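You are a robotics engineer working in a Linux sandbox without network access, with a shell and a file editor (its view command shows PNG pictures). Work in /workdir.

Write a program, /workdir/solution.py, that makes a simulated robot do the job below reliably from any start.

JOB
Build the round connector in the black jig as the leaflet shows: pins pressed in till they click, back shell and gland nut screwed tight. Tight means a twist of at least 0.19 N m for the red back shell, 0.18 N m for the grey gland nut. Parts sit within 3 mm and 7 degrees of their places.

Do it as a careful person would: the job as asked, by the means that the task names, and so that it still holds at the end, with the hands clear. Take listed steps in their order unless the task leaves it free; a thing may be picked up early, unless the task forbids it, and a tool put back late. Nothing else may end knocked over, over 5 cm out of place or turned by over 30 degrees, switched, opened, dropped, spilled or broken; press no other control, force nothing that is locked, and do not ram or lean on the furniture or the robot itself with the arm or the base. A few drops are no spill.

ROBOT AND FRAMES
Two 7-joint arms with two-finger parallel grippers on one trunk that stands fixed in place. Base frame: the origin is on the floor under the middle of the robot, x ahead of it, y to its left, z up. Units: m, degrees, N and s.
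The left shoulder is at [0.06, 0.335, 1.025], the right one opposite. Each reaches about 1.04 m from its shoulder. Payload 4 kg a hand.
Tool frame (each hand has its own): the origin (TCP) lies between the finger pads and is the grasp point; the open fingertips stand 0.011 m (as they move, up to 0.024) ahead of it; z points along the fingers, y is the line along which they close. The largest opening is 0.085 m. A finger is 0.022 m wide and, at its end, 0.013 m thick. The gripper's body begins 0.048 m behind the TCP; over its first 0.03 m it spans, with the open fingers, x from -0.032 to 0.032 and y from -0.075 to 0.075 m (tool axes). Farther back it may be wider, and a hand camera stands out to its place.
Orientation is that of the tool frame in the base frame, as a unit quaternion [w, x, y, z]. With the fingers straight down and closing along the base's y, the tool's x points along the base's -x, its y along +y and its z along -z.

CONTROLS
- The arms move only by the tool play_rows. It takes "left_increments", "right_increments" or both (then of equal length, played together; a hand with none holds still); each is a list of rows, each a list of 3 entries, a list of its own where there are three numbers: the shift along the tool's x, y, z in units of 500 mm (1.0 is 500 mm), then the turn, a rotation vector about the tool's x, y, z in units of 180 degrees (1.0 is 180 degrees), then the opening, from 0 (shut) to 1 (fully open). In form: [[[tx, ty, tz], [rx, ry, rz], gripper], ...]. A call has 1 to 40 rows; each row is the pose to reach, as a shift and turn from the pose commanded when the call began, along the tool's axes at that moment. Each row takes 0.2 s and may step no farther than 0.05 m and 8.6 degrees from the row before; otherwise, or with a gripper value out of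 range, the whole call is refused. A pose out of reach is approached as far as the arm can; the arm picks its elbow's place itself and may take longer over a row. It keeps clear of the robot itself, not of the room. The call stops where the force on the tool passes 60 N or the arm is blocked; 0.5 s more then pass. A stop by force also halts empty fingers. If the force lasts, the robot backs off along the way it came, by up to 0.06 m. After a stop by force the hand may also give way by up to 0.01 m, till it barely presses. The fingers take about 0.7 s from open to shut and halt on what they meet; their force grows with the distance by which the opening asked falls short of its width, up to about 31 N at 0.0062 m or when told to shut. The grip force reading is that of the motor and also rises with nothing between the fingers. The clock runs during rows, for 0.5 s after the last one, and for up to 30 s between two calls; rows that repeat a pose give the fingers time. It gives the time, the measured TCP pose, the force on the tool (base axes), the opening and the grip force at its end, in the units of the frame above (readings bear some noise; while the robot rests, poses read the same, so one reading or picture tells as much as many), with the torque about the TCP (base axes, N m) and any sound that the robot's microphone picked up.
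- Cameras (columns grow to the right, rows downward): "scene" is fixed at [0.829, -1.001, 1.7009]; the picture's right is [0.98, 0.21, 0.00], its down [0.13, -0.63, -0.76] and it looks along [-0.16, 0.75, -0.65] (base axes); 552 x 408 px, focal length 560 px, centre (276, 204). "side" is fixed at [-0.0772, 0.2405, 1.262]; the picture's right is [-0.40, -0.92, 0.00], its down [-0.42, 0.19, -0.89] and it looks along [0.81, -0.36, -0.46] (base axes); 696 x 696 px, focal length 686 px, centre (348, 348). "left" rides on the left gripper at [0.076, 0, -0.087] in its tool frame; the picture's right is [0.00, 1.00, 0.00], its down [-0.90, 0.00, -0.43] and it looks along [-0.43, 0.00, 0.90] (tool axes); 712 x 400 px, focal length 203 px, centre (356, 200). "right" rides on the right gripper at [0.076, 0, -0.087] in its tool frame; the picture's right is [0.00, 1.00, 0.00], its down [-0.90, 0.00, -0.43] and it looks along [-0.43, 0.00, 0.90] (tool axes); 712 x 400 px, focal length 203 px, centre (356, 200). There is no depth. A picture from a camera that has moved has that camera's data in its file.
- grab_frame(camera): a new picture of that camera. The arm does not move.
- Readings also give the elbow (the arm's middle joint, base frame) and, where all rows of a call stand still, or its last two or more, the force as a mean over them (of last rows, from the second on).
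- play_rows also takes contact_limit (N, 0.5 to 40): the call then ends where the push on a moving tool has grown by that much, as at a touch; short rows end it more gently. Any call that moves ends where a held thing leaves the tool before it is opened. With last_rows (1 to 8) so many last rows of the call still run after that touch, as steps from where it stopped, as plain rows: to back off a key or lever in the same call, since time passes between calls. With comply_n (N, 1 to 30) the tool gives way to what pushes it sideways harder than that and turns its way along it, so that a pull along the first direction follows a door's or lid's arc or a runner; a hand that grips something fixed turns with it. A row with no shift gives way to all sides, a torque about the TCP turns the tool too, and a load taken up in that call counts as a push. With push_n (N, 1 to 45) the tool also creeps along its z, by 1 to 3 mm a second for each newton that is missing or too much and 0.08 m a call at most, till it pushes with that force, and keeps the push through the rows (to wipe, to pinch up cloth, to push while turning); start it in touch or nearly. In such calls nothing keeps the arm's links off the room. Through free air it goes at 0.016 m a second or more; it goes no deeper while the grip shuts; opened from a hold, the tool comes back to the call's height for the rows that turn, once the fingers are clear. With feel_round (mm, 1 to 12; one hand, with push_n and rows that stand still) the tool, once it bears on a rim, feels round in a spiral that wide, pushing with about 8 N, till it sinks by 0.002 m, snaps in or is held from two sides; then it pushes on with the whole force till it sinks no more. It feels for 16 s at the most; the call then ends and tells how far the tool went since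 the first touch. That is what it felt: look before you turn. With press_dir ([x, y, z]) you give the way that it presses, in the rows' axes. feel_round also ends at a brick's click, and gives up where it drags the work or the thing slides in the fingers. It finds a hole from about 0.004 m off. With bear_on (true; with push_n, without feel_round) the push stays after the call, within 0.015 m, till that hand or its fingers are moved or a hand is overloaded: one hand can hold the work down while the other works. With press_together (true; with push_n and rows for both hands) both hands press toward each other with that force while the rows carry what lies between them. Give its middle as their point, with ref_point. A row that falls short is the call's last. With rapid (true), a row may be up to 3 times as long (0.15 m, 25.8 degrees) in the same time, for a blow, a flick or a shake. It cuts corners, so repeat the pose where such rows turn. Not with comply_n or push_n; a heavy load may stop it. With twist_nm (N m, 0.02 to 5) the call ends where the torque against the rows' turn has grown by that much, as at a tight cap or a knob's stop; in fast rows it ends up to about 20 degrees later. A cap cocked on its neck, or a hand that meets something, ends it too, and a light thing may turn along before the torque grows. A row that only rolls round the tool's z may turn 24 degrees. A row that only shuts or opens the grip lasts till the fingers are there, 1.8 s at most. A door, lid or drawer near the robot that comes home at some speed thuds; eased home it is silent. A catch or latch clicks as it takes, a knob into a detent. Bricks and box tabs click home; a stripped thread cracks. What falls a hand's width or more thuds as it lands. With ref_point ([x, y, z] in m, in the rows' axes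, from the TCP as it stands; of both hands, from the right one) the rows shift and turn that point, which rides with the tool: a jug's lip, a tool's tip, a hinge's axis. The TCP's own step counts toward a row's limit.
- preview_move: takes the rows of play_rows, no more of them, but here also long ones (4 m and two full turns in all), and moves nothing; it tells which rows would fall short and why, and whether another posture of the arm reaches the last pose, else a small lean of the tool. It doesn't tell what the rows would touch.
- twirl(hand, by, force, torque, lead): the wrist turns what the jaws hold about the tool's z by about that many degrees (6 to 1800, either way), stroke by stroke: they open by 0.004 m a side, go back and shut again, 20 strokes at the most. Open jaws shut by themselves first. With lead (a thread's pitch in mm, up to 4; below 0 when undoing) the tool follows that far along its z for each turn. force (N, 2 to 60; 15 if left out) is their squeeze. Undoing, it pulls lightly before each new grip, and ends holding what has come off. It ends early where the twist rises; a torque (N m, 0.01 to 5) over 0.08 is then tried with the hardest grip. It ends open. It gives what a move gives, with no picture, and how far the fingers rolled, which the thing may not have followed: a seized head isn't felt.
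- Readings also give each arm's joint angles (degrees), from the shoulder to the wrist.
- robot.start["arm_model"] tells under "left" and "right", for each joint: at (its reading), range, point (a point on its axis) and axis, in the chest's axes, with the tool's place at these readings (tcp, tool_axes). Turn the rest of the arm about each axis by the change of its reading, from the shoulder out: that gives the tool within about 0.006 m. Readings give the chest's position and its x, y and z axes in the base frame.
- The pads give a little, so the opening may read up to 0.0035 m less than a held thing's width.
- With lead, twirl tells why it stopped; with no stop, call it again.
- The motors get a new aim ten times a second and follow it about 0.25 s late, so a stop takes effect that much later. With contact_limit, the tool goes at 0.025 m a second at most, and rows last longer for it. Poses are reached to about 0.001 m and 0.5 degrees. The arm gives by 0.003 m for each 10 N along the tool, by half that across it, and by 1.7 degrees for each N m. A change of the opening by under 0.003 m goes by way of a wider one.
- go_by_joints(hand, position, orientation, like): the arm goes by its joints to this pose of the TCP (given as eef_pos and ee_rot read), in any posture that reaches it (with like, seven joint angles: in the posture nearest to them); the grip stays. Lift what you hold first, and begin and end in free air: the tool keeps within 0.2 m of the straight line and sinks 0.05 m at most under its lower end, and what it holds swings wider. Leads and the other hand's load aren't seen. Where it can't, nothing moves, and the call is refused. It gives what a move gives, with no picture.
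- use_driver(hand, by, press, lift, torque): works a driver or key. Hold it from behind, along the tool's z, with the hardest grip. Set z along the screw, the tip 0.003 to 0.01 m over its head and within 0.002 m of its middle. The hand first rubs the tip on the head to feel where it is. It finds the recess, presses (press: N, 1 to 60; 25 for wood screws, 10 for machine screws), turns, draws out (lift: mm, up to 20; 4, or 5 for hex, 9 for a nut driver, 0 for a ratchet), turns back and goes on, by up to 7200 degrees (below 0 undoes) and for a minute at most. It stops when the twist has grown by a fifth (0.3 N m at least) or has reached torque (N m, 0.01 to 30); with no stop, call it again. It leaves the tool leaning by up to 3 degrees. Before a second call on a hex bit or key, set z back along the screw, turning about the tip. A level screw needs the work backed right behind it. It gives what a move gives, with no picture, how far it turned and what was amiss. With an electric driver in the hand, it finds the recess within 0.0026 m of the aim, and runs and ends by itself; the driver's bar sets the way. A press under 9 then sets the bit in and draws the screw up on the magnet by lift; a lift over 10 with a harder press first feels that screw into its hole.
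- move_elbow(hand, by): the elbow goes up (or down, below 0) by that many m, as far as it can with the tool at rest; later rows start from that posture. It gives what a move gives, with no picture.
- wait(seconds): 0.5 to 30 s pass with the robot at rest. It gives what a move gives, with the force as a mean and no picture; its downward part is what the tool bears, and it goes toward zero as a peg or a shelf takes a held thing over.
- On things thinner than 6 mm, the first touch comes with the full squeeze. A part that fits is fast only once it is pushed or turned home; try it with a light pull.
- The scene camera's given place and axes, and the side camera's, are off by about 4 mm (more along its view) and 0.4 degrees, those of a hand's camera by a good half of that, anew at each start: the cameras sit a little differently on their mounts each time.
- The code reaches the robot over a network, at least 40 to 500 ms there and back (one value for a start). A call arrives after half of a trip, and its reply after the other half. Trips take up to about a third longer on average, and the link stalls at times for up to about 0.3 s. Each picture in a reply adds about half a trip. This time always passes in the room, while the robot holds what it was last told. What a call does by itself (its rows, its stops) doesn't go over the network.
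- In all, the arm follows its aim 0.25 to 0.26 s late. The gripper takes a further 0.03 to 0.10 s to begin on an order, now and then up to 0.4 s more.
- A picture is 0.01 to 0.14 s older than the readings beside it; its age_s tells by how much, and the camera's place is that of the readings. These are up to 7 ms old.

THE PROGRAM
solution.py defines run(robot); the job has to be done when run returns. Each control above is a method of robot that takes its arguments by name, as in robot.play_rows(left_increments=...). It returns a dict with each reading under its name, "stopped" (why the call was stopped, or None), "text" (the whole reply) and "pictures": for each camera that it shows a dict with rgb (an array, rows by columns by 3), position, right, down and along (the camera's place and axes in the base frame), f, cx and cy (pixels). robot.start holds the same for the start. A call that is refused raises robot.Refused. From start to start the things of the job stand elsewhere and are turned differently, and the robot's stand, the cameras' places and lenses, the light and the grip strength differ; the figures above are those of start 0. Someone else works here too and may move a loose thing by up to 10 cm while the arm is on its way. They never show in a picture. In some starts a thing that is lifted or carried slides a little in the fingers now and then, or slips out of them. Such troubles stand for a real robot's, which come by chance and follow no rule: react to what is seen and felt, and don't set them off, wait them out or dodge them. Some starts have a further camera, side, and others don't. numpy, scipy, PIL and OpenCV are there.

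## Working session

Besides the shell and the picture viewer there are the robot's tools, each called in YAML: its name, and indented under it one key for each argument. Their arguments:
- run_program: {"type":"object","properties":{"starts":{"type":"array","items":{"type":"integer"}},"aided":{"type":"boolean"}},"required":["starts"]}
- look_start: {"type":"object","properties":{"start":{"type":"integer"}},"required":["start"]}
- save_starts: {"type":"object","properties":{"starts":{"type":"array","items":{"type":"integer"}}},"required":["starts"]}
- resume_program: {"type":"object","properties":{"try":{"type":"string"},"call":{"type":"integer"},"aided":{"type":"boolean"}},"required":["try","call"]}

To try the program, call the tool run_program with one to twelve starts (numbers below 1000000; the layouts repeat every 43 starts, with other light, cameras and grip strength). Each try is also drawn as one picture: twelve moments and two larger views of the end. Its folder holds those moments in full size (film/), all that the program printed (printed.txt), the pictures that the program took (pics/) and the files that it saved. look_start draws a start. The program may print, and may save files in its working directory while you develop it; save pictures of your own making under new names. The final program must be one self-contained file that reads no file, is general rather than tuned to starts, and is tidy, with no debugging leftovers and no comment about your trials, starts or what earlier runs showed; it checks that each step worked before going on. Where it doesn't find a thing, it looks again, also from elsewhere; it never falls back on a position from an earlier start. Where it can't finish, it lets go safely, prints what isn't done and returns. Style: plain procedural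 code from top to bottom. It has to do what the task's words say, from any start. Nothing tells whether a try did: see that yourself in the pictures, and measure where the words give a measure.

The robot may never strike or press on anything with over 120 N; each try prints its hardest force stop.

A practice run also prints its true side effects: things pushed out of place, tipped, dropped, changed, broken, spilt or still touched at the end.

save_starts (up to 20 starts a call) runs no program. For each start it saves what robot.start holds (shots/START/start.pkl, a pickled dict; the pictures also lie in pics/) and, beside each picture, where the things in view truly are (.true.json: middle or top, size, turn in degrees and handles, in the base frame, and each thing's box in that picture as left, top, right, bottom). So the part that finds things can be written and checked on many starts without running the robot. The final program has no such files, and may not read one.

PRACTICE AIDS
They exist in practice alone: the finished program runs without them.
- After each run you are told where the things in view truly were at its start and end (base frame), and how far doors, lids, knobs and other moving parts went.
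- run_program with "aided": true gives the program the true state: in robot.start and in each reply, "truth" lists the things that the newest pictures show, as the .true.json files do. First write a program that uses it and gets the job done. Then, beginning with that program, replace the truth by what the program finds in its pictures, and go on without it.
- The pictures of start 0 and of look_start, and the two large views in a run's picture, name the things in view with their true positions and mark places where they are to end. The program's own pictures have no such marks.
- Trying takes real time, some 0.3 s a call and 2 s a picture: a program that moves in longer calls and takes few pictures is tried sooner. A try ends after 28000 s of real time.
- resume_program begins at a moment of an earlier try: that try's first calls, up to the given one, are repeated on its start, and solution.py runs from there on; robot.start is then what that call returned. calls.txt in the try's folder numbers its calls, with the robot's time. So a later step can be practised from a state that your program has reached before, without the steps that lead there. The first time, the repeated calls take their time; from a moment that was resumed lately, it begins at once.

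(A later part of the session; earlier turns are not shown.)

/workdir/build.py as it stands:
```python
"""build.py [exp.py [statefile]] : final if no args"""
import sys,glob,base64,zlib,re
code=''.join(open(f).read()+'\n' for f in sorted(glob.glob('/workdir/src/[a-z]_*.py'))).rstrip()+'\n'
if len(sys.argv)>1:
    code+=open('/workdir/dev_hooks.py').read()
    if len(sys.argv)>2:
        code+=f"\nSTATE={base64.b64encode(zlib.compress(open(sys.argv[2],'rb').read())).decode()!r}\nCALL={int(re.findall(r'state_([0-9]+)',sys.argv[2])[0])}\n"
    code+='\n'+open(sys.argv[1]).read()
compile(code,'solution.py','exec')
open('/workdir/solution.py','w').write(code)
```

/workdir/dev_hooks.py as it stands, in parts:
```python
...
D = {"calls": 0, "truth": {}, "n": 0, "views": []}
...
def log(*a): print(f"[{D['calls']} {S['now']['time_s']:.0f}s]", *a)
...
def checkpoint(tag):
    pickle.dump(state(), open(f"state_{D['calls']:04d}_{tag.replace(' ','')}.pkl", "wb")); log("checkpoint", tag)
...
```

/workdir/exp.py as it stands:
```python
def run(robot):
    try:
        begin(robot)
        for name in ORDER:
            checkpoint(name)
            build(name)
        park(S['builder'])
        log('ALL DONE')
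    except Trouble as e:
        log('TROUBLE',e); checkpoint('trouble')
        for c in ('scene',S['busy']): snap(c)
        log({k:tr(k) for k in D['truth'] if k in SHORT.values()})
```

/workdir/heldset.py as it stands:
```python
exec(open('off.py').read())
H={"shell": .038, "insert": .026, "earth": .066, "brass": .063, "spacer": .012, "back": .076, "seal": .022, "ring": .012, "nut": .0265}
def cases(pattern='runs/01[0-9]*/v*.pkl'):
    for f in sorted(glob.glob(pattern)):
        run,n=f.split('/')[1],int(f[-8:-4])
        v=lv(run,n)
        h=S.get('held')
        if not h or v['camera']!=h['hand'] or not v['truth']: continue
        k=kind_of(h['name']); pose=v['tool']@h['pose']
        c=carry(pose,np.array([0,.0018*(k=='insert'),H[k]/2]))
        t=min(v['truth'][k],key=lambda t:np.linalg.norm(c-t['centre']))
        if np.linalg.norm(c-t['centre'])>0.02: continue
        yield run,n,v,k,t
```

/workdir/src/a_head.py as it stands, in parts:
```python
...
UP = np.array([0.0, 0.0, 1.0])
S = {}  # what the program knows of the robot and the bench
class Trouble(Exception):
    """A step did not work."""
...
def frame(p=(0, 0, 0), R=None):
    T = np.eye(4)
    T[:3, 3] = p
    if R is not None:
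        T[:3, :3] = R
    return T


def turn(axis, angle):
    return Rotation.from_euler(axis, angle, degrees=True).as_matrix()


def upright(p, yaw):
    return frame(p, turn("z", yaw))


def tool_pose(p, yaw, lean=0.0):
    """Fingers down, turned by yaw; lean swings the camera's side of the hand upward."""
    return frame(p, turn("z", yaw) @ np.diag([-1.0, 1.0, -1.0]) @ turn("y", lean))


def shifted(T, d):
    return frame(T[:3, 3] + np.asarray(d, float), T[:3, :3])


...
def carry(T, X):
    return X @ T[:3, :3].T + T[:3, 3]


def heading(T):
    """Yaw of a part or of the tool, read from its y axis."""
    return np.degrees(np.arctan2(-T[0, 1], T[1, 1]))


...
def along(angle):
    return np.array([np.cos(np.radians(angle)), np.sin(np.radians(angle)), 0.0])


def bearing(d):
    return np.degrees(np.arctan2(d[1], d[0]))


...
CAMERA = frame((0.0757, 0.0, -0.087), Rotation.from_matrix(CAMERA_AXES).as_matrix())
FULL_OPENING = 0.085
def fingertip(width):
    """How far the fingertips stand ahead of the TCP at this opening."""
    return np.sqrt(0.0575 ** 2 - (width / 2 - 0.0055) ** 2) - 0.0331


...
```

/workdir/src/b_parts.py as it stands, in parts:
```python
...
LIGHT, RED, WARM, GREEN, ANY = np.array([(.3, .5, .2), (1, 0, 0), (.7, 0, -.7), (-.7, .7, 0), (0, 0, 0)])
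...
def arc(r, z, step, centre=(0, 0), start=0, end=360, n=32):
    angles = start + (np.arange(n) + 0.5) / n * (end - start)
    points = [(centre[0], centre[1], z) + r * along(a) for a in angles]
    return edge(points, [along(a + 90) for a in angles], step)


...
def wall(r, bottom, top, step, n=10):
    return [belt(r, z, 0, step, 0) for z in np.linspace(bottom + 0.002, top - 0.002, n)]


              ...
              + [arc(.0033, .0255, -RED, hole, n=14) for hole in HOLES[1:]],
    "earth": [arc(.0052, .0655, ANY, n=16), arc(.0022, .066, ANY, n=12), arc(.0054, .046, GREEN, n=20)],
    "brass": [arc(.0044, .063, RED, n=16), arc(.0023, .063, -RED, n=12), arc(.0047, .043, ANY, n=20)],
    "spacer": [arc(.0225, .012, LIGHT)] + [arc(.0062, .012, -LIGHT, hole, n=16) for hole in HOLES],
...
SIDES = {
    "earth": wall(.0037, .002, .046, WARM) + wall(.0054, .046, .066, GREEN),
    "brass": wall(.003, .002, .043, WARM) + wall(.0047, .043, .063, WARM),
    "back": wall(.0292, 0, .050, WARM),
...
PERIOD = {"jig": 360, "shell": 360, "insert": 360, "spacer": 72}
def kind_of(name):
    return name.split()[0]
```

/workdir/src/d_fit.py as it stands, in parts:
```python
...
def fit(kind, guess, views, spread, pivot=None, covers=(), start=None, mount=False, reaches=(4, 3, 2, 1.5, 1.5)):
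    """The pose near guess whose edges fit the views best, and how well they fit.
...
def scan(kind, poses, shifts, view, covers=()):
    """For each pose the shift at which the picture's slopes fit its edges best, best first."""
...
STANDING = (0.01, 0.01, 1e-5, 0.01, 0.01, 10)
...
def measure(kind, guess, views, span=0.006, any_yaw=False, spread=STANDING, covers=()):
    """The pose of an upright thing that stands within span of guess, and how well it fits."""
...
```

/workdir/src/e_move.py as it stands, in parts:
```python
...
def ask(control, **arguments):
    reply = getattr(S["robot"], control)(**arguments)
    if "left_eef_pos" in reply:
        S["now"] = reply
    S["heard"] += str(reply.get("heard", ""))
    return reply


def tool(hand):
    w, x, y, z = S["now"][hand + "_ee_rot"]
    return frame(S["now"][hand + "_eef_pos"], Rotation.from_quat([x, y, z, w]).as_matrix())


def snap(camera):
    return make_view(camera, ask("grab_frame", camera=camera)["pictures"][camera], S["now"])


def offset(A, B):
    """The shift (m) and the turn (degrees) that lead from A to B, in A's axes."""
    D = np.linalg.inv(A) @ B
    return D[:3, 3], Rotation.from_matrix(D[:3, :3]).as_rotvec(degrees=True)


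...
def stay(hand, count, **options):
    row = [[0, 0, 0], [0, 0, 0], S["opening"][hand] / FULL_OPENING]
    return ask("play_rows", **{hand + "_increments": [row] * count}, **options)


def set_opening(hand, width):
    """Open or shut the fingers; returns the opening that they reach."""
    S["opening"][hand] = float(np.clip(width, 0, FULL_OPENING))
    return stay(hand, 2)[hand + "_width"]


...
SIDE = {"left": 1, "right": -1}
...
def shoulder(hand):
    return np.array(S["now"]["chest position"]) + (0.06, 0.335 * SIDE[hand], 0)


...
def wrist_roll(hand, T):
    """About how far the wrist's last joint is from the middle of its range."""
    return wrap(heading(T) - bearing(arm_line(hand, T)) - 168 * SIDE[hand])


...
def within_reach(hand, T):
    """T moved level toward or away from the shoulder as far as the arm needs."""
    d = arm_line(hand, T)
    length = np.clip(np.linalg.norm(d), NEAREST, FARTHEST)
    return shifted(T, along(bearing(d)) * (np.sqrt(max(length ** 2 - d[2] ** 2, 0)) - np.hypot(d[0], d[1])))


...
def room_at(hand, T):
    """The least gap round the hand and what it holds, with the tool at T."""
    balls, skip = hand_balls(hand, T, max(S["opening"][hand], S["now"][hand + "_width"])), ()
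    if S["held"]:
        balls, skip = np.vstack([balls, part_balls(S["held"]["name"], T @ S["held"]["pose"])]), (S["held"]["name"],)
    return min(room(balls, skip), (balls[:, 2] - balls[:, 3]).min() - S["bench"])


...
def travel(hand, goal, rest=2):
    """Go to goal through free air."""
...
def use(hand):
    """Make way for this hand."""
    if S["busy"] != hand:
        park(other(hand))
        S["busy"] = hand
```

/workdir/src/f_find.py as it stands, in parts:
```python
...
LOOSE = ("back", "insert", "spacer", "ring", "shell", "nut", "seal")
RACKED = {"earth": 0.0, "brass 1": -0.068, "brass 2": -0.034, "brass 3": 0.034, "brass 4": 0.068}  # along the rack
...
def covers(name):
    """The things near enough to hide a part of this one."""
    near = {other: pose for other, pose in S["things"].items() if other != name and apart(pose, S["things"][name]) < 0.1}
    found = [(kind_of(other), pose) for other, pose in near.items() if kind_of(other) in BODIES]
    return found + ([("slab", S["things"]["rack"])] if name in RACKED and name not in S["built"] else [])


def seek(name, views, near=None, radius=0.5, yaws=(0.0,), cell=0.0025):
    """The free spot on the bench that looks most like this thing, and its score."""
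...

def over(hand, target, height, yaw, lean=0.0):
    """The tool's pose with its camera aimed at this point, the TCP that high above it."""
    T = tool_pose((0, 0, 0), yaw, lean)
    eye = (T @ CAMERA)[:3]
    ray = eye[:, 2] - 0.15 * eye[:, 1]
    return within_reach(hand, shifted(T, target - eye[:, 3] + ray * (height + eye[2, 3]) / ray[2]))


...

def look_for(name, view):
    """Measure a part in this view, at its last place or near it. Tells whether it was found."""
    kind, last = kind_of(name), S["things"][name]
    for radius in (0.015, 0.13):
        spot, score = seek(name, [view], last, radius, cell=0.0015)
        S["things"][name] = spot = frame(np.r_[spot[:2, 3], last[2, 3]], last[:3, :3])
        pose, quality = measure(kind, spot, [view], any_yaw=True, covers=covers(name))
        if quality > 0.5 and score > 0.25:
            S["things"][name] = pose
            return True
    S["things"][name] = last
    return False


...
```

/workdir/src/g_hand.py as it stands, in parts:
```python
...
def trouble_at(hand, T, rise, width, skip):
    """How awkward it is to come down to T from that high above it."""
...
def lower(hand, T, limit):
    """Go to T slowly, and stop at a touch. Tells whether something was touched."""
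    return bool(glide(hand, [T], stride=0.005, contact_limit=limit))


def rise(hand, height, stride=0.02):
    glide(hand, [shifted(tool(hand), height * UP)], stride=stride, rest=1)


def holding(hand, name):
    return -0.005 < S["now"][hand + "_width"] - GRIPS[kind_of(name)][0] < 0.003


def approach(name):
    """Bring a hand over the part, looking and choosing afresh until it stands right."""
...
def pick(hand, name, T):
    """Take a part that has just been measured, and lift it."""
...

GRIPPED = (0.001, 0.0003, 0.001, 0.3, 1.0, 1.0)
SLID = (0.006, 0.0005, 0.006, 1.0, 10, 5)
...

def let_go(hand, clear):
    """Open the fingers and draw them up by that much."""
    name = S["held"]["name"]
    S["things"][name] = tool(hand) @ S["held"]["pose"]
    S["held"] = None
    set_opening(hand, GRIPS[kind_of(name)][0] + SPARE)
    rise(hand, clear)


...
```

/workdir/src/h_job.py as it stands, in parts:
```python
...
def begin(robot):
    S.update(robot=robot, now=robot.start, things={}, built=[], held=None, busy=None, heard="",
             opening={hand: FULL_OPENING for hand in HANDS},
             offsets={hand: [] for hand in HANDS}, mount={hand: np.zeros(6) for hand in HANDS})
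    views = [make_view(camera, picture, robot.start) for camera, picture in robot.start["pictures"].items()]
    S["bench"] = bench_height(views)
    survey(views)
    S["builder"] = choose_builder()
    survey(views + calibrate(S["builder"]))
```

View /workdir/tmp/a.png

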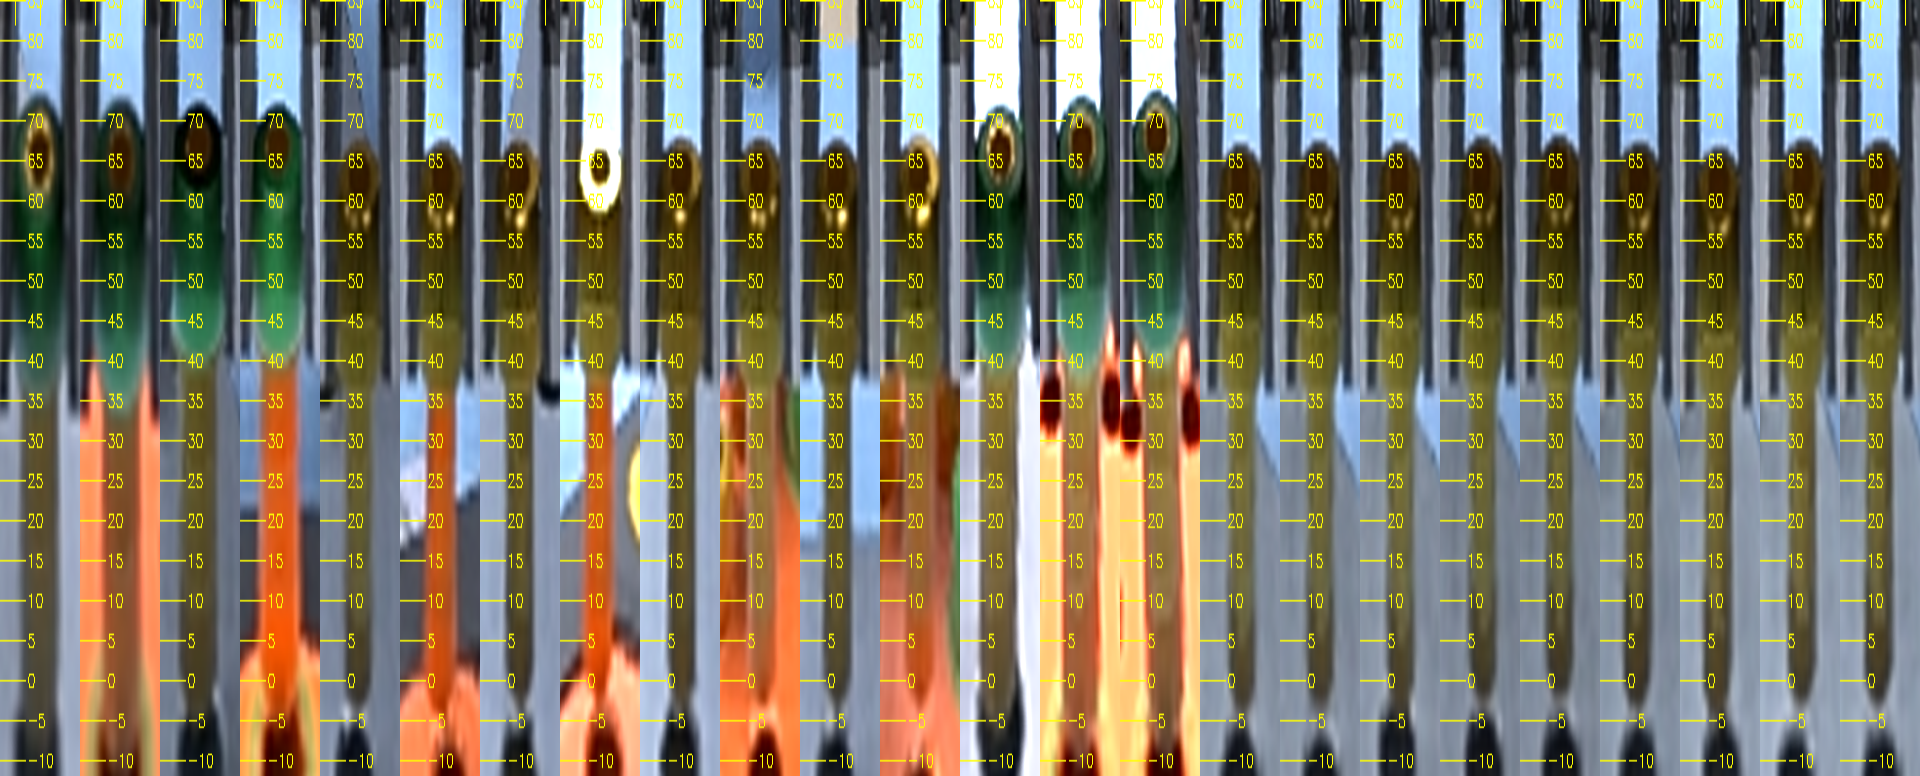

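```bash
cd /workdir && python - <<'E'
import re
p='src/b_parts.py'; s=open(p).read()
s=s.replace('''    "earth": [arc(.0052, .0655, ANY, n=16), arc(.0022, .066, ANY, n=12), arc(.0054, .046, GREEN, n=20)],
    "brass": [arc(.0044, .063, RED, n=16), arc(.0023, .063, -RED, n=12), arc(.0047, .043, ANY, n=20)],''',
'''    "earth": [arc(.0052, .0655, ANY, n=24), arc(.0022, .066, ANY, n=12), arc(.0054, .046, GREEN, n=20),
              arc(.0037, .003, ANY, n=16)],
    "brass": [arc(.0044, .063, WARM, n=24), arc(.0023, .063, -RED, n=12), arc(.0047, .043, ANY, n=20),
              arc(.003, .0025, ANY, n=16)],''')
s=s.replace('wall(.0037, .002, .046, WARM)','wall(.0037, .002, .046, ANY, 6)').replace('wall(.003, .002, .043, WARM)','wall(.003, .002, .043, ANY, 6)')
open(p,'w').write(s)
p='src/g_hand.py'; s=open(p).read()
a=s.index('GRIPPED = '); b=s.index('def let_go')
s=s[:a]+'''GRIPPED = (0.0007, 0.0003, 0.0005, 0.3, 0.7, 1.0)
SLID = (0.0008, 0.0004, 0.006, 0.6, 2.5, 2.0)


def in_hand(view):
    """The held part's pose by this view. It may have slid down between the fingers and tipped a little."""
    held = S["held"]
    kind = kind_of(held["name"])
    guess, pivot = view["tool"] @ held["pose"], view["tool"] @ held["pivot"]
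    spin = np.r_[np.ones(5), 1.0 if kind in PERIOD else 0.001]
    pose, quality = fit(kind, guess, [view], GRIPPED * spin, pivot, reaches=(2.5, 2, 1.5))
    tipped = [pivot @ frame(R=turn("y", tip)) @ np.linalg.inv(pivot) @ guess for tip in (-4, -2, 0, 2, 4)]
    for start in scan(kind, tipped, np.outer(np.arange(-0.012, 0.0061, 0.0005), pivot[:3, 2]), view)[:2]:
        slid, better = fit(kind, guess, [view], SLID * spin, pivot, start=start, reaches=(2.5, 2, 1.5))
        if better > quality + 0.1 and abs(offset(guess, slid)[0][2]) > 0.0015:
            pose, quality = slid, better
    return pose, quality


def look_at_held():
    held = S["held"]
    if not holding(held["hand"], held["name"]):
        raise Trouble("the %s slipped out of the fingers" % held["name"])
    view = snap(held["hand"])
    pose, quality = in_hand(view)
    held["pose"] = np.linalg.inv(view["tool"]) @ pose
    return quality


'''+s[b:]
open(p,'w').write(s)
E
cat > t.py <<'E'
exec(open('heldset.py').read())
rng=np.random.default_rng(0)
for run,n,v,k,t in cases():
    if run[:3] in('010','011') : continue
    h=S['held']; keep=h['pose'].copy(); g=v['tool']@keep
    p0,q0=in_hand(v); inv=np.linalg.inv(v['tool']@h['pivot'])
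    d=lambda a,b:(inv@a)[:3,3]*1e3-(inv@b)[:3,3]*1e3
    out=[]
    for dz,tp in ((0.004,2),(0.0025,-2),(0.008,3)):
        h['pose']=h['pivot']@frame((0,0,dz),turn('y',tp))@np.linalg.inv(h['pivot'])@keep
        p,q=in_hand(v); e=d(p,p0); out.append('%5.1f %5.1f q%.2f%s'%(e[0],e[2],q,'!' if max(abs(e))>1.5 else ' '))
    e=d(p0,g)
    print(run[:3],run[-1],'%3d'%n,'%-6s'%k,'q%.2f'%q0,'%5.1f %5.1f%s|'%(e[0],e[2],'!' if max(abs(e))>1.5 else ' '),' | '.join(out))
E
python t.py
```

```text
012 4 293 seal   q0.84   0.2   0.1 |  -0.3   0.4 q0.84  |  -0.7   2.0 q0.76! |  -0.6   0.7 q0.83 
012 4 295 seal   q0.63  -0.0   0.0 |  -0.7   0.4 q0.64  |  -0.4   2.1 q0.57! |  -1.1   0.7 q0.64 
012 4 315 ring   q0.74   0.2  -0.0 |  -0.2   0.2 q0.73  |   0.5  -0.4 q0.78  |  -0.5   0.6 q0.71 
012 4 317 ring   q0.65  -0.0  -0.1 |  -0.0   0.0 q0.66  |   0.5  -0.4 q0.67  |  -0.3   0.3 q0.64 
012 4 338 nut    q0.85   0.5   0.2 |  -0.3   0.4 q0.84  |  -0.1   0.3 q0.85  |  -0.5   0.6 q0.82 
012 4 353 nut    q0.79   0.2   0.0 |  -0.2   0.1 q0.78  |   0.1   0.1 q0.79  |  -0.5   0.3 q0.76 
012 4 355 nut    q0.82   0.2  -0.1 |  -0.1   0.1 q0.79  |   0.2   0.1 q0.84  |  -0.3   0.2 q0.80 
012 4 363 nut    q0.89   0.0  -0.0 |  -0.0   0.0 q0.89  |   0.1   0.1 q0.89  |  -0.1   0.0 q0.88 
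012 4 365 nut    q0.88  -0.1  -0.2 |  -0.0  -0.1 q0.89  |   0.1  -0.1 q0.89  |  -0.1  -0.1 q0.88 
012 4 367 nut    q0.85  -0.1  -0.4 |   0.1  -0.7 q0.88  |   0.2  -0.5 q0.88  |  -0.0  -0.7 q0.88 
012 4 369 nut    q0.87   0.4  -2.1!|  -0.1  -0.1 q0.87  |   0.1   0.0 q0.87  |  -0.2  -0.0 q0.88 
012 4 371 nut    q0.93   0.5  -1.9!|  -0.1   0.1 q0.93  |   0.0   0.1 q0.93  |  -0.2   0.1 q0.92 
013 4 403 nut    q0.92  -0.2  -2.4!|  -0.1   0.1 q0.92  |   0.0   0.1 q0.92  |  -0.2   0.2 q0.92 
014 4 313 back   q0.64  -0.3  -4.6!|  -1.2   0.0 q0.33  |   0.1   0.1 q0.64  |  -0.2   0.1 q0.63 
015 0  23 shell  q0.66   0.1  -0.0 |  -0.2   0.2 q0.64  |   0.4  -0.2 q0.63  |  -0.6   0.5 q0.62 
015 0  25 shell  q0.68  -0.0  -0.0 |  -0.6  -0.3 q0.67  |   0.4  -0.1 q0.71  |  -0.9  -0.0 q0.69 
015 0  49 insert q0.75  -0.0   0.2 |  -0.2   0.5 q0.78  |  -0.3   1.7 q0.72! |  -0.7   0.9 q0.78 
015 0  51 insert q0.74   0.2   0.1 |  -0.3   0.6 q0.75  |  -0.2   1.9 q0.70! |  -0.8   0.9 q0.75 
015 0  72 earth  q0.71  -0.8  -0.2 |  -1.6   4.1 q0.65! |   0.3  -1.1 q0.72  |  -4.6  -1.3 q0.70!
015 0  74 earth  q0.76  -1.0  -0.2 |  -3.8  -1.3 q0.70! |   0.2  -1.0 q0.75  |  -3.9  -1.2 q0.70!
015 1  20 shell  q0.71  -0.4  -0.3 |  -0.1  -0.8 q0.75  |   1.2  -1.3 q0.76  |  -0.6  -0.4 q0.73 
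015 1  22 shell  q0.62  -0.2  -0.2 |  -2.3   3.8 q0.58! |   0.7   2.3 q0.55! |  -0.8   0.5 q0.62 
015 1  35 insert q0.73   0.1   0.0 |  -0.1   0.2 q0.74  |   0.7  -0.4 q0.74  |  -0.5   0.5 q0.73 
015 1  38 insert q0.83  -0.2  -0.1 |  -0.1   0.0 q0.83  |   0.5  -0.3 q0.83  |  -0.3   0.2 q0.83 
015 1  57 earth  q0.71  -0.1  -0.0 |  -2.3   3.9 q0.67! |   1.6   2.5 q0.61! |  -6.7   0.1 q0.70!
015 1  59 earth  q0.64  -0.7  -0.2 |  -1.1   0.3 q0.66  |  -0.1  -0.9 q0.68  |  -6.7  -1.0 q0.70!
015 1  77 brass  q0.71   0.3  -0.0 |   0.3   0.2 q0.74  |   0.4   2.2 q0.67! |  -0.3   0.6 q0.70 
015 1  79 brass  q0.76  -0.0  -0.2 |   0.3  -0.5 q0.77  |   0.6  -0.7 q0.80  |   0.1  -0.1 q0.76 
015 1 104 brass  q0.74   0.5  -0.1 |   0.5  -0.1 q0.78  |   0.8  -0.4 q0.80  |   0.2   0.4 q0.77 
015 1 106 brass  q0.75   0.5   0.1 |  -0.2   0.5 q0.75  |   0.2   2.1 q0.72! |  -0.8   0.8 q0.73 
015 1 125 brass  q0.76  -0.1  -0.2 |   0.4  -0.6 q0.78  |   1.1  -0.7 q0.78  |  -0.2  -0.1 q0.76 
015 1 127 brass  q0.71  -0.1  -0.2 |   0.5  -0.5 q0.75  |   0.8  -0.6 q0.78  |  -5.7  -1.5 q0.64!
015 1 149 brass  q0.74   0.2  -0.2 |   0.5  -0.6 q0.79  |   0.7  -0.8 q0.80  |   0.2  -0.1 q0.78 
015 1 151 brass  q0.75   0.2  -0.1 |   0.0   0.1 q0.77  |   0.3  -0.1 q0.77  |  -0.3   0.6 q0.75 
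015 1 178 spacer q0.49   0.1  -0.0 |   0.1  -0.6 q0.72  |   0.8  -1.6 q0.75! |  -0.3   0.0 q0.70 
015 1 192 spacer q0.83  -0.0   0.1 |  -0.2   0.3 q0.84  |   0.2  -0.1 q0.84  |  -0.5   0.6 q0.85 
015 1 194 spacer q0.83   0.1  -0.0 |  -0.2   0.2 q0.82  |   0.2  -0.2 q0.83  |  -0.5   0.5 q0.82 
015 1 213 back   q0.25  -0.4  -0.1 |  -4.1  11.6 q0.50! |   1.2  -3.9 q0.33! |  -3.9  14.0 q0.54!
015 1 229 back   q0.66  -0.4   0.2 |  -0.2   0.1 q0.67  |   0.5   2.2 q0.53! |  -0.3   0.2 q0.67 
015 1 231 back   q0.64  -0.1   0.1 |   0.2   0.2 q0.50  |   0.0   0.1 q0.64  |  -0.2   0.1 q0.65 
015 1 252 seal   q0.75   0.2  -0.0 |   0.0   0.1 q0.76  |   0.3  -0.0 q0.76  |  -0.3   0.4 q0.74 
015 1 254 seal   q0.54   0.0  -0.0 |  -0.7   0.2 q0.52  |   0.5  -0.2 q0.54  |  -1.1   0.5 q0.52 
015 1 271 ring   q0.67   0.2  -0.1 |  -0.2   0.1 q0.65  |   0.5  -0.5 q0.68  |  -0.5   0.5 q0.63 
015 1 273 ring   q0.68   0.0  -0.0 |  -0.1   0.1 q0.68  |   0.3  -0.3 q0.68  |  -0.4   0.5 q0.67 
015 1 295 nut    q0.82   0.1  -0.1 |   0.0  -0.1 q0.82  |   0.3  -0.2 q0.82  |  -0.2   0.1 q0.81 
015 1 297 nut    q0.89   0.0  -0.0 |  -0.2   0.1 q0.87  |   0.1  -0.1 q0.88  |  -0.4   0.3 q0.88 
015 2  23 shell  q0.62   0.3  -0.2 |  -2.4   3.6 q0.65! |   0.7  -0.9 q0.65  |  -1.1   0.4 q0.59 
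015 5  19 shell  q0.64  -0.0  -0.2 |  -1.0   0.3 q0.68  |   2.0  -1.5 q0.67! |  -1.1   0.4 q0.67 
015 5  21 shell  q0.65  -0.1   0.0 |  -2.5   3.7 q0.54! |   0.6  -0.3 q0.67  |  -2.6   1.6 q0.65!
015 5  46 insert q0.76   0.2   0.1 |  -0.3   0.4 q0.76  |  -0.2   1.9 q0.66! |  -0.7   0.7 q0.75 
015 5  48 insert q0.82   0.0   0.0 |  -0.3   0.3 q0.82  |   0.2  -0.1 q0.81  |  -0.7   0.7 q0.82 
015 5  63 earth  q0.71  -0.6  -0.2 |  -2.1   4.0 q0.65! |   0.1  -0.7 q0.75  |  -4.5  -0.8 q0.73!
015 5  65 earth  q0.71  -0.5   0.0 |  -3.5  -0.0 q0.83! |  -2.2  -0.1 q0.80! |  -3.6   0.1 q0.83!
015 5  76 earth  q0.80  -4.7   5.0!|   2.9  -0.8 q0.65! |   2.4  -0.2 q0.71! |  -0.1  -0.1 q0.81 
015 6  25 shell  q0.70   0.4  -0.1 |  -0.2  -0.2 q0.73  |   0.3  -0.4 q0.72  |  -0.6  -0.0 q0.72 
015 6  27 shell  q0.68  -0.1  -0.0 |  -0.2   0.2 q0.68  |   0.2  -0.1 q0.68  |  -0.5   0.5 q0.68 
016 2  19 shell  q0.65   0.2  -0.2 |  -2.3   3.7 q0.65! |   0.7  -0.9 q0.68  |  -1.2   0.6 q0.63 
016 2  37 insert q0.71   0.2   0.1 |  -0.4   0.5 q0.71  |  -0.2   1.9 q0.62! |  -0.8   0.9 q0.72 
016 2  39 insert q0.72   0.2   0.2 |  -0.4   0.5 q0.72  |  -0.2   1.9 q0.64! |  -0.8   0.9 q0.72 
016 2  41 insert q0.72   0.6  -3.2!|  -0.5   0.4 q0.72  |   0.2  -0.1 q0.72  |  -1.0   0.8 q0.70 
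016 2  43 insert q0.73   0.7  -3.4!|  -0.5   0.4 q0.72  |   0.2  -0.1 q0.73  |  -1.0   0.8 q0.71 
016 2  45 insert q0.74   0.6  -3.3!|  -0.5   0.4 q0.74  |   0.2  -0.1 q0.74  |  -1.0   0.8 q0.73 
016 2  59 back   q0.74  -0.1  -0.1 |  -0.2  -0.1 q0.75  |   0.0  -0.1 q0.74  |  -0.3  -0.0 q0.75 
016 2  61 back   q0.76  -0.1  -0.1 |  -0.2  -0.1 q0.75  |   0.0  -0.1 q0.76  |  -0.2  -0.1 q0.75 
016 2  63 back   q0.75  -0.1  -0.1 |  -0.1  -0.1 q0.75  |   0.0  -0.1 q0.75  |  -0.2  -0.1 q0.75 
016 2  65 back   q0.77  -0.1  -0.1 |  -0.1  -0.1 q0.77  |   0.0  -0.1 q0.76  |  -0.2  -0.1 q0.77 
016 2  67 back   q0.76  -0.1  -0.2 |  -0.1  -0.1 q0.77  |   0.0  -0.1 q0.76  |  -0.3  -0.1 q0.76 
016 2  81 seal   q0.83  -0.0  -0.1 |   0.1  -0.2 q0.84  |   0.4  -0.3 q0.84  |  -0.1   0.1 q0.83 
016 2  83 seal   q0.85  -0.0  -0.1 |   0.1  -0.2 q0.86  |   0.3  -0.3 q0.86  |  -0.1   0.1 q0.84 
016 2  85 seal   q0.85  -0.0  -0.1 |   0.1  -0.2 q0.85  |   0.4  -0.3 q0.86  |  -0.1   0.1 q0.84 
016 2  87 seal   q0.86  -0.0  -0.1 |   0.1  -0.2 q0.86  |   0.4  -0.3 q0.87  |  -0.1   0.0 q0.85 
016 2  89 seal   q0.83  -0.0  -0.1 |   0.1  -0.3 q0.83  |   0.4  -0.4 q0.84  |  -0.1   0.0 q0.82 
016 2 102 nut    q0.56  -0.4   0.0 |  -0.3   2.2 q0.58! |   0.5  -1.6 q0.71! |  -0.4   2.2 q0.56!
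016 2 104 nut    q0.60  -0.6   0.0 |  -0.1   2.4 q0.62! |   0.6  -1.4 q0.68  |  -0.3   2.3 q0.62!
016 2 106 nut    q0.67  -1.3   1.9!|  -0.1   0.1 q0.67  |   1.1  -3.3 q0.65! |   0.1   0.4 q0.67 
016 2 108 nut    q0.65  -1.5   1.9!|  -0.0   0.1 q0.66  |   1.4  -2.9 q0.69! |  -0.1   0.1 q0.67 
016 2 110 nut    q0.57  -0.9  -0.1 |  -0.6   2.3 q0.64! |   0.4  -0.9 q0.71  |  -0.4   2.5 q0.63!
016 2 125 brass  q0.58  -0.2  -0.2 |   1.0  -0.7 q0.65  |   1.4  -0.9 q0.66  |  -6.1  -1.5 q0.55!
016 2 127 brass  q0.61   0.2  -0.2 |   0.5  -0.8 q0.65  |   0.8  -1.0 q0.66  |   0.2  -0.2 q0.65 
016 2 129 brass  q0.60  -0.2  -0.2 |  -4.8  -1.2 q0.56! |   1.3  -0.9 q0.63  |  -4.9  -1.2 q0.56!
016 2 131 brass  q0.57  -0.2  -0.2 |   0.8  -0.7 q0.61  |   1.4  -0.8 q0.61  |  -6.2  -1.5 q0.53!
016 2 133 brass  q0.61  -0.1  -0.2 |   1.0  -0.7 q0.70  |   1.3  -0.9 q0.71  |   0.7  -0.2 q0.69 
016 2 145 brass  q0.67   0.0  -0.1 |   0.9  -0.2 q0.73  |   1.3  -0.4 q0.75  |   0.5   0.3 q0.71 
016 2 147 brass  q0.69   0.1  -0.1 |   0.4  -0.3 q0.72  |   1.2  -0.4 q0.72  |  -0.1   0.1 q0.70 
016 2 149 brass  q0.73   0.6  -0.1 |   0.5  -0.2 q0.76  |   0.8  -0.5 q0.76  |   0.2   0.3 q0.75 
016 2 151 brass  q0.72   0.5  -0.1 |   0.5  -0.2 q0.75  |   0.8  -0.4 q0.75  |   0.2   0.4 q0.74 
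016 2 153 brass  q0.68   0.0  -0.1 |   1.1  -0.2 q0.75  |   1.4  -0.4 q0.76  |  -0.4   0.0 q0.67 
016 2 167 earth  q0.57  -0.6  -0.0 |  -2.3   3.8 q0.60! |   1.8   2.4 q0.55! |  -5.9  -0.7 q0.64!
016 2 169 earth  q0.56  -0.5  -0.0 |  -2.4   3.9 q0.61! |   1.7   2.4 q0.55! |  -5.3  -0.8 q0.54!
016 2 171 earth  q0.59  -0.2   0.0 |  -2.6   3.8 q0.61! |   1.5   2.4 q0.57! |  -3.5   7.9 q0.40!
016 2 173 earth  q0.61  -0.5   0.0 |  -2.4   3.8 q0.62! |   1.8   2.4 q0.51! |  -6.3  -0.6 q0.63!
016 2 175 earth  q0.62  -0.7  -0.1 |  -2.2   3.9 q0.62! |   2.1   2.5 q0.50! |  -6.3  -0.5 q0.63!
```

```bash
cd /workdir && python - <<'E'
p='src/f_find.py'; s=open(p).read()
a=s.index('def over('); b=s.index('def look_for')
s=s[:a]+'''def look_from(hand, target, roll, height, lean=0.0, low=-0.15):
    """A hand camera's view of a point: the TCP that high above it, the point that low in the picture."""
    T = tool_pose((0, 0, 0), bearing(target - shoulder(hand)) + 168 * SIDE[hand] + roll, lean)
    eye = (T @ CAMERA)[:3]
    ray = eye[:, 2] + low * eye[:, 1]
    poses = [within_reach(hand, shifted(T, target - eye[:, 3] + ray * (height + extra + eye[2, 3]) / ray[2]))
             for extra in (0, 0.02, 0.04, 0.07, 0.11, 0.16, 0.22)]
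    S["opening"][hand] = FULL_OPENING
    travel(hand, next((T for T in poses if room_at(hand, T) > 0.025), poses[-1]))
    return snap(hand)


def feel_height(hand):
    """The bench's height, by a light touch of the shut fingertips on the jig's rim."""
    jig = S["things"]["jig"]
    rims = [tool_pose(carry(jig, 0.04 * along(side) + (0.03 + fingertip(0)) * UP), heading(tool(hand)))
            for side in range(0, 360, 90)]
    T = min(rims, key=lambda T: trouble_at(hand, T, 0.015, 0, ("jig",)))
    S["opening"][hand] = 0.0
    travel(hand, shifted(T, 0.015 * UP))
    if not lower(hand, shifted(T, -0.012 * UP), 3):
        raise Trouble("the jig is not where the pictures put it")
    stay(hand, 3, push_n=3)
    height = tool(hand)[2, 3] - fingertip(0) - 0.03
    rise(hand, 0.02)
    return height


def calibrate(hand):
    """Look at the jig from several sides. This fixes the camera's seat, and the first time the jig's pose too."""
    use(hand)
    first = not S["calibrated"]
    spread = (0.01, 0.01, 0.02, 0.01, 0.01, 10) if first else (1e-5, 1e-5, 1e-5, 0.01, 0.01, 0.01)
    views, reaches = [], (8, 6, 4, 3, 2, 1.5, 1.5)
    sense = 1 if wrist_roll(hand, tool(hand)) > 0 else -1
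    for roll, height, lean in ((120, 0.11, 0), (100, 0.05, 0), (10, 0.05, 0), (0, 0.05, 30), (-100, 0.05, 0))[not first:]:
        jig = S["things"]["jig"]
        views.append(look_from(hand, jig[:3, 3] + 0.03 * UP, sense * roll, height + 0.08 * len(S["built"][:1]), lean))
        if first and len(views) == 1:
            jig = seek("jig", views, jig, 0.04)[0]
            jig = max((measure("jig", shifted(jig, dz * UP), views, any_yaw=True, spread=spread)
                       for dz in (-0.01, 0, 0.01)), key=lambda entry: entry[1])[0]
        jig, quality = fit("jig", jig, views, spread, covers=covers("jig"), mount=len(views) > first, reaches=reaches)
        S["things"]["jig"], S["bench"] = jig, jig[2, 3]
    if first and quality > 0.6:
        S["bench"] = feel_height(hand)
        S["things"]["jig"], quality = fit("jig", shifted(jig, (S["bench"] - jig[2, 3]) * UP), views, STANDING,
                                          mount=True, reaches=reaches)
    if quality < 0.6:
        S["mount"][hand] = np.zeros(6)
        raise Trouble("the jig could not be measured")
    S["calibrated"].append(hand)
    return views


def look_round(hand, point):
    """Close views of a point from above and from three sides."""
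    sense = 1 if wrist_roll(hand, tool(hand)) > 0 else -1
    return [look_from(hand, point, sense * roll, 0.06, low=low) for roll, low in ((120, 0.3), (0, 0.3), (0, -0.4), (-120, 0.3))]


'''+s[b:]
open(p,'w').write(s)
p='src/h_job.py'; s=open(p).read()
s=s.replace('built=[], held=None,','built=[], calibrated=[], held=None,')
open(p,'w').write(s)
E
cat > exp3.py <<'E'
def run(robot):
    begin(robot); checkpoint('begun')
    rng=np.random.default_rng(int(abs(S['things']['jig'][0,3])*1e5))
    names=['earth','brass 1','brass 4']+list(rng.permutation(LOOSE))
    for name in map(str,names):
        try:
            kind=kind_of(name)
            hand,T,fetch=approach(name)
            pick(hand,name,T)
            lean=rng.choice([60,75,85]); 
            jig=S['things']['jig'][:3,3]; here=tool(hand)[:3,3]
            f=rng.uniform(0.3,0.9) if name in RACKED else rng.uniform(0.0,0.5)
            p=here*(1-f)+jig*f; p[2]=S['bench']+(0.12 if name in RACKED else rng.uniform(0.075,0.11))
            yaw=bearing(p-shoulder(hand))+168*SIDE[hand]
            B=tool_pose(p,yaw+rng.uniform(-30,30),lean)
            while room_at(hand,B)<0.012: B=shifted(B,0.01*UP)
            travel(hand,B)
            S['held']=None; set_opening(hand,0.085); ask('wait',seconds=2)
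            old=[np.array(t['centre']) for t in D['truth'].get(kind,[])]
            del S['things'][name]
            look_from(hand,np.r_[p[:2],S['bench']],0,0.2); snap('scene')
            known=[q[:3,3] for n,q in S['things'].items() if kind_of(n)==kind]
            t=max(D['truth'][kind],key=lambda t:min([np.linalg.norm(np.array(t['centre'])[:2]-q[:2]) for q in known]+[1]))
            c=np.array(t['centre'])
            log('DROPPED',name,t['centre'],t['tilt'],t['yaw'])
            if c[2]>0.7:
                S['things'][name]=upright(np.r_[c[:2],S['bench']],0)
                n0=D['calls']; look_round(hand,c+rng.normal(0,0.004,3))
                log('CASE',name,n0,D['calls'])
        except Trouble as e:
            log('TROUBLE',name,e); S['held']=None; S['opening'][S['busy']]=0.085; rise(S['busy'],0.03)
    print('\n'*40)
E
python build.py exp3.py
```

```text
(no output)
```

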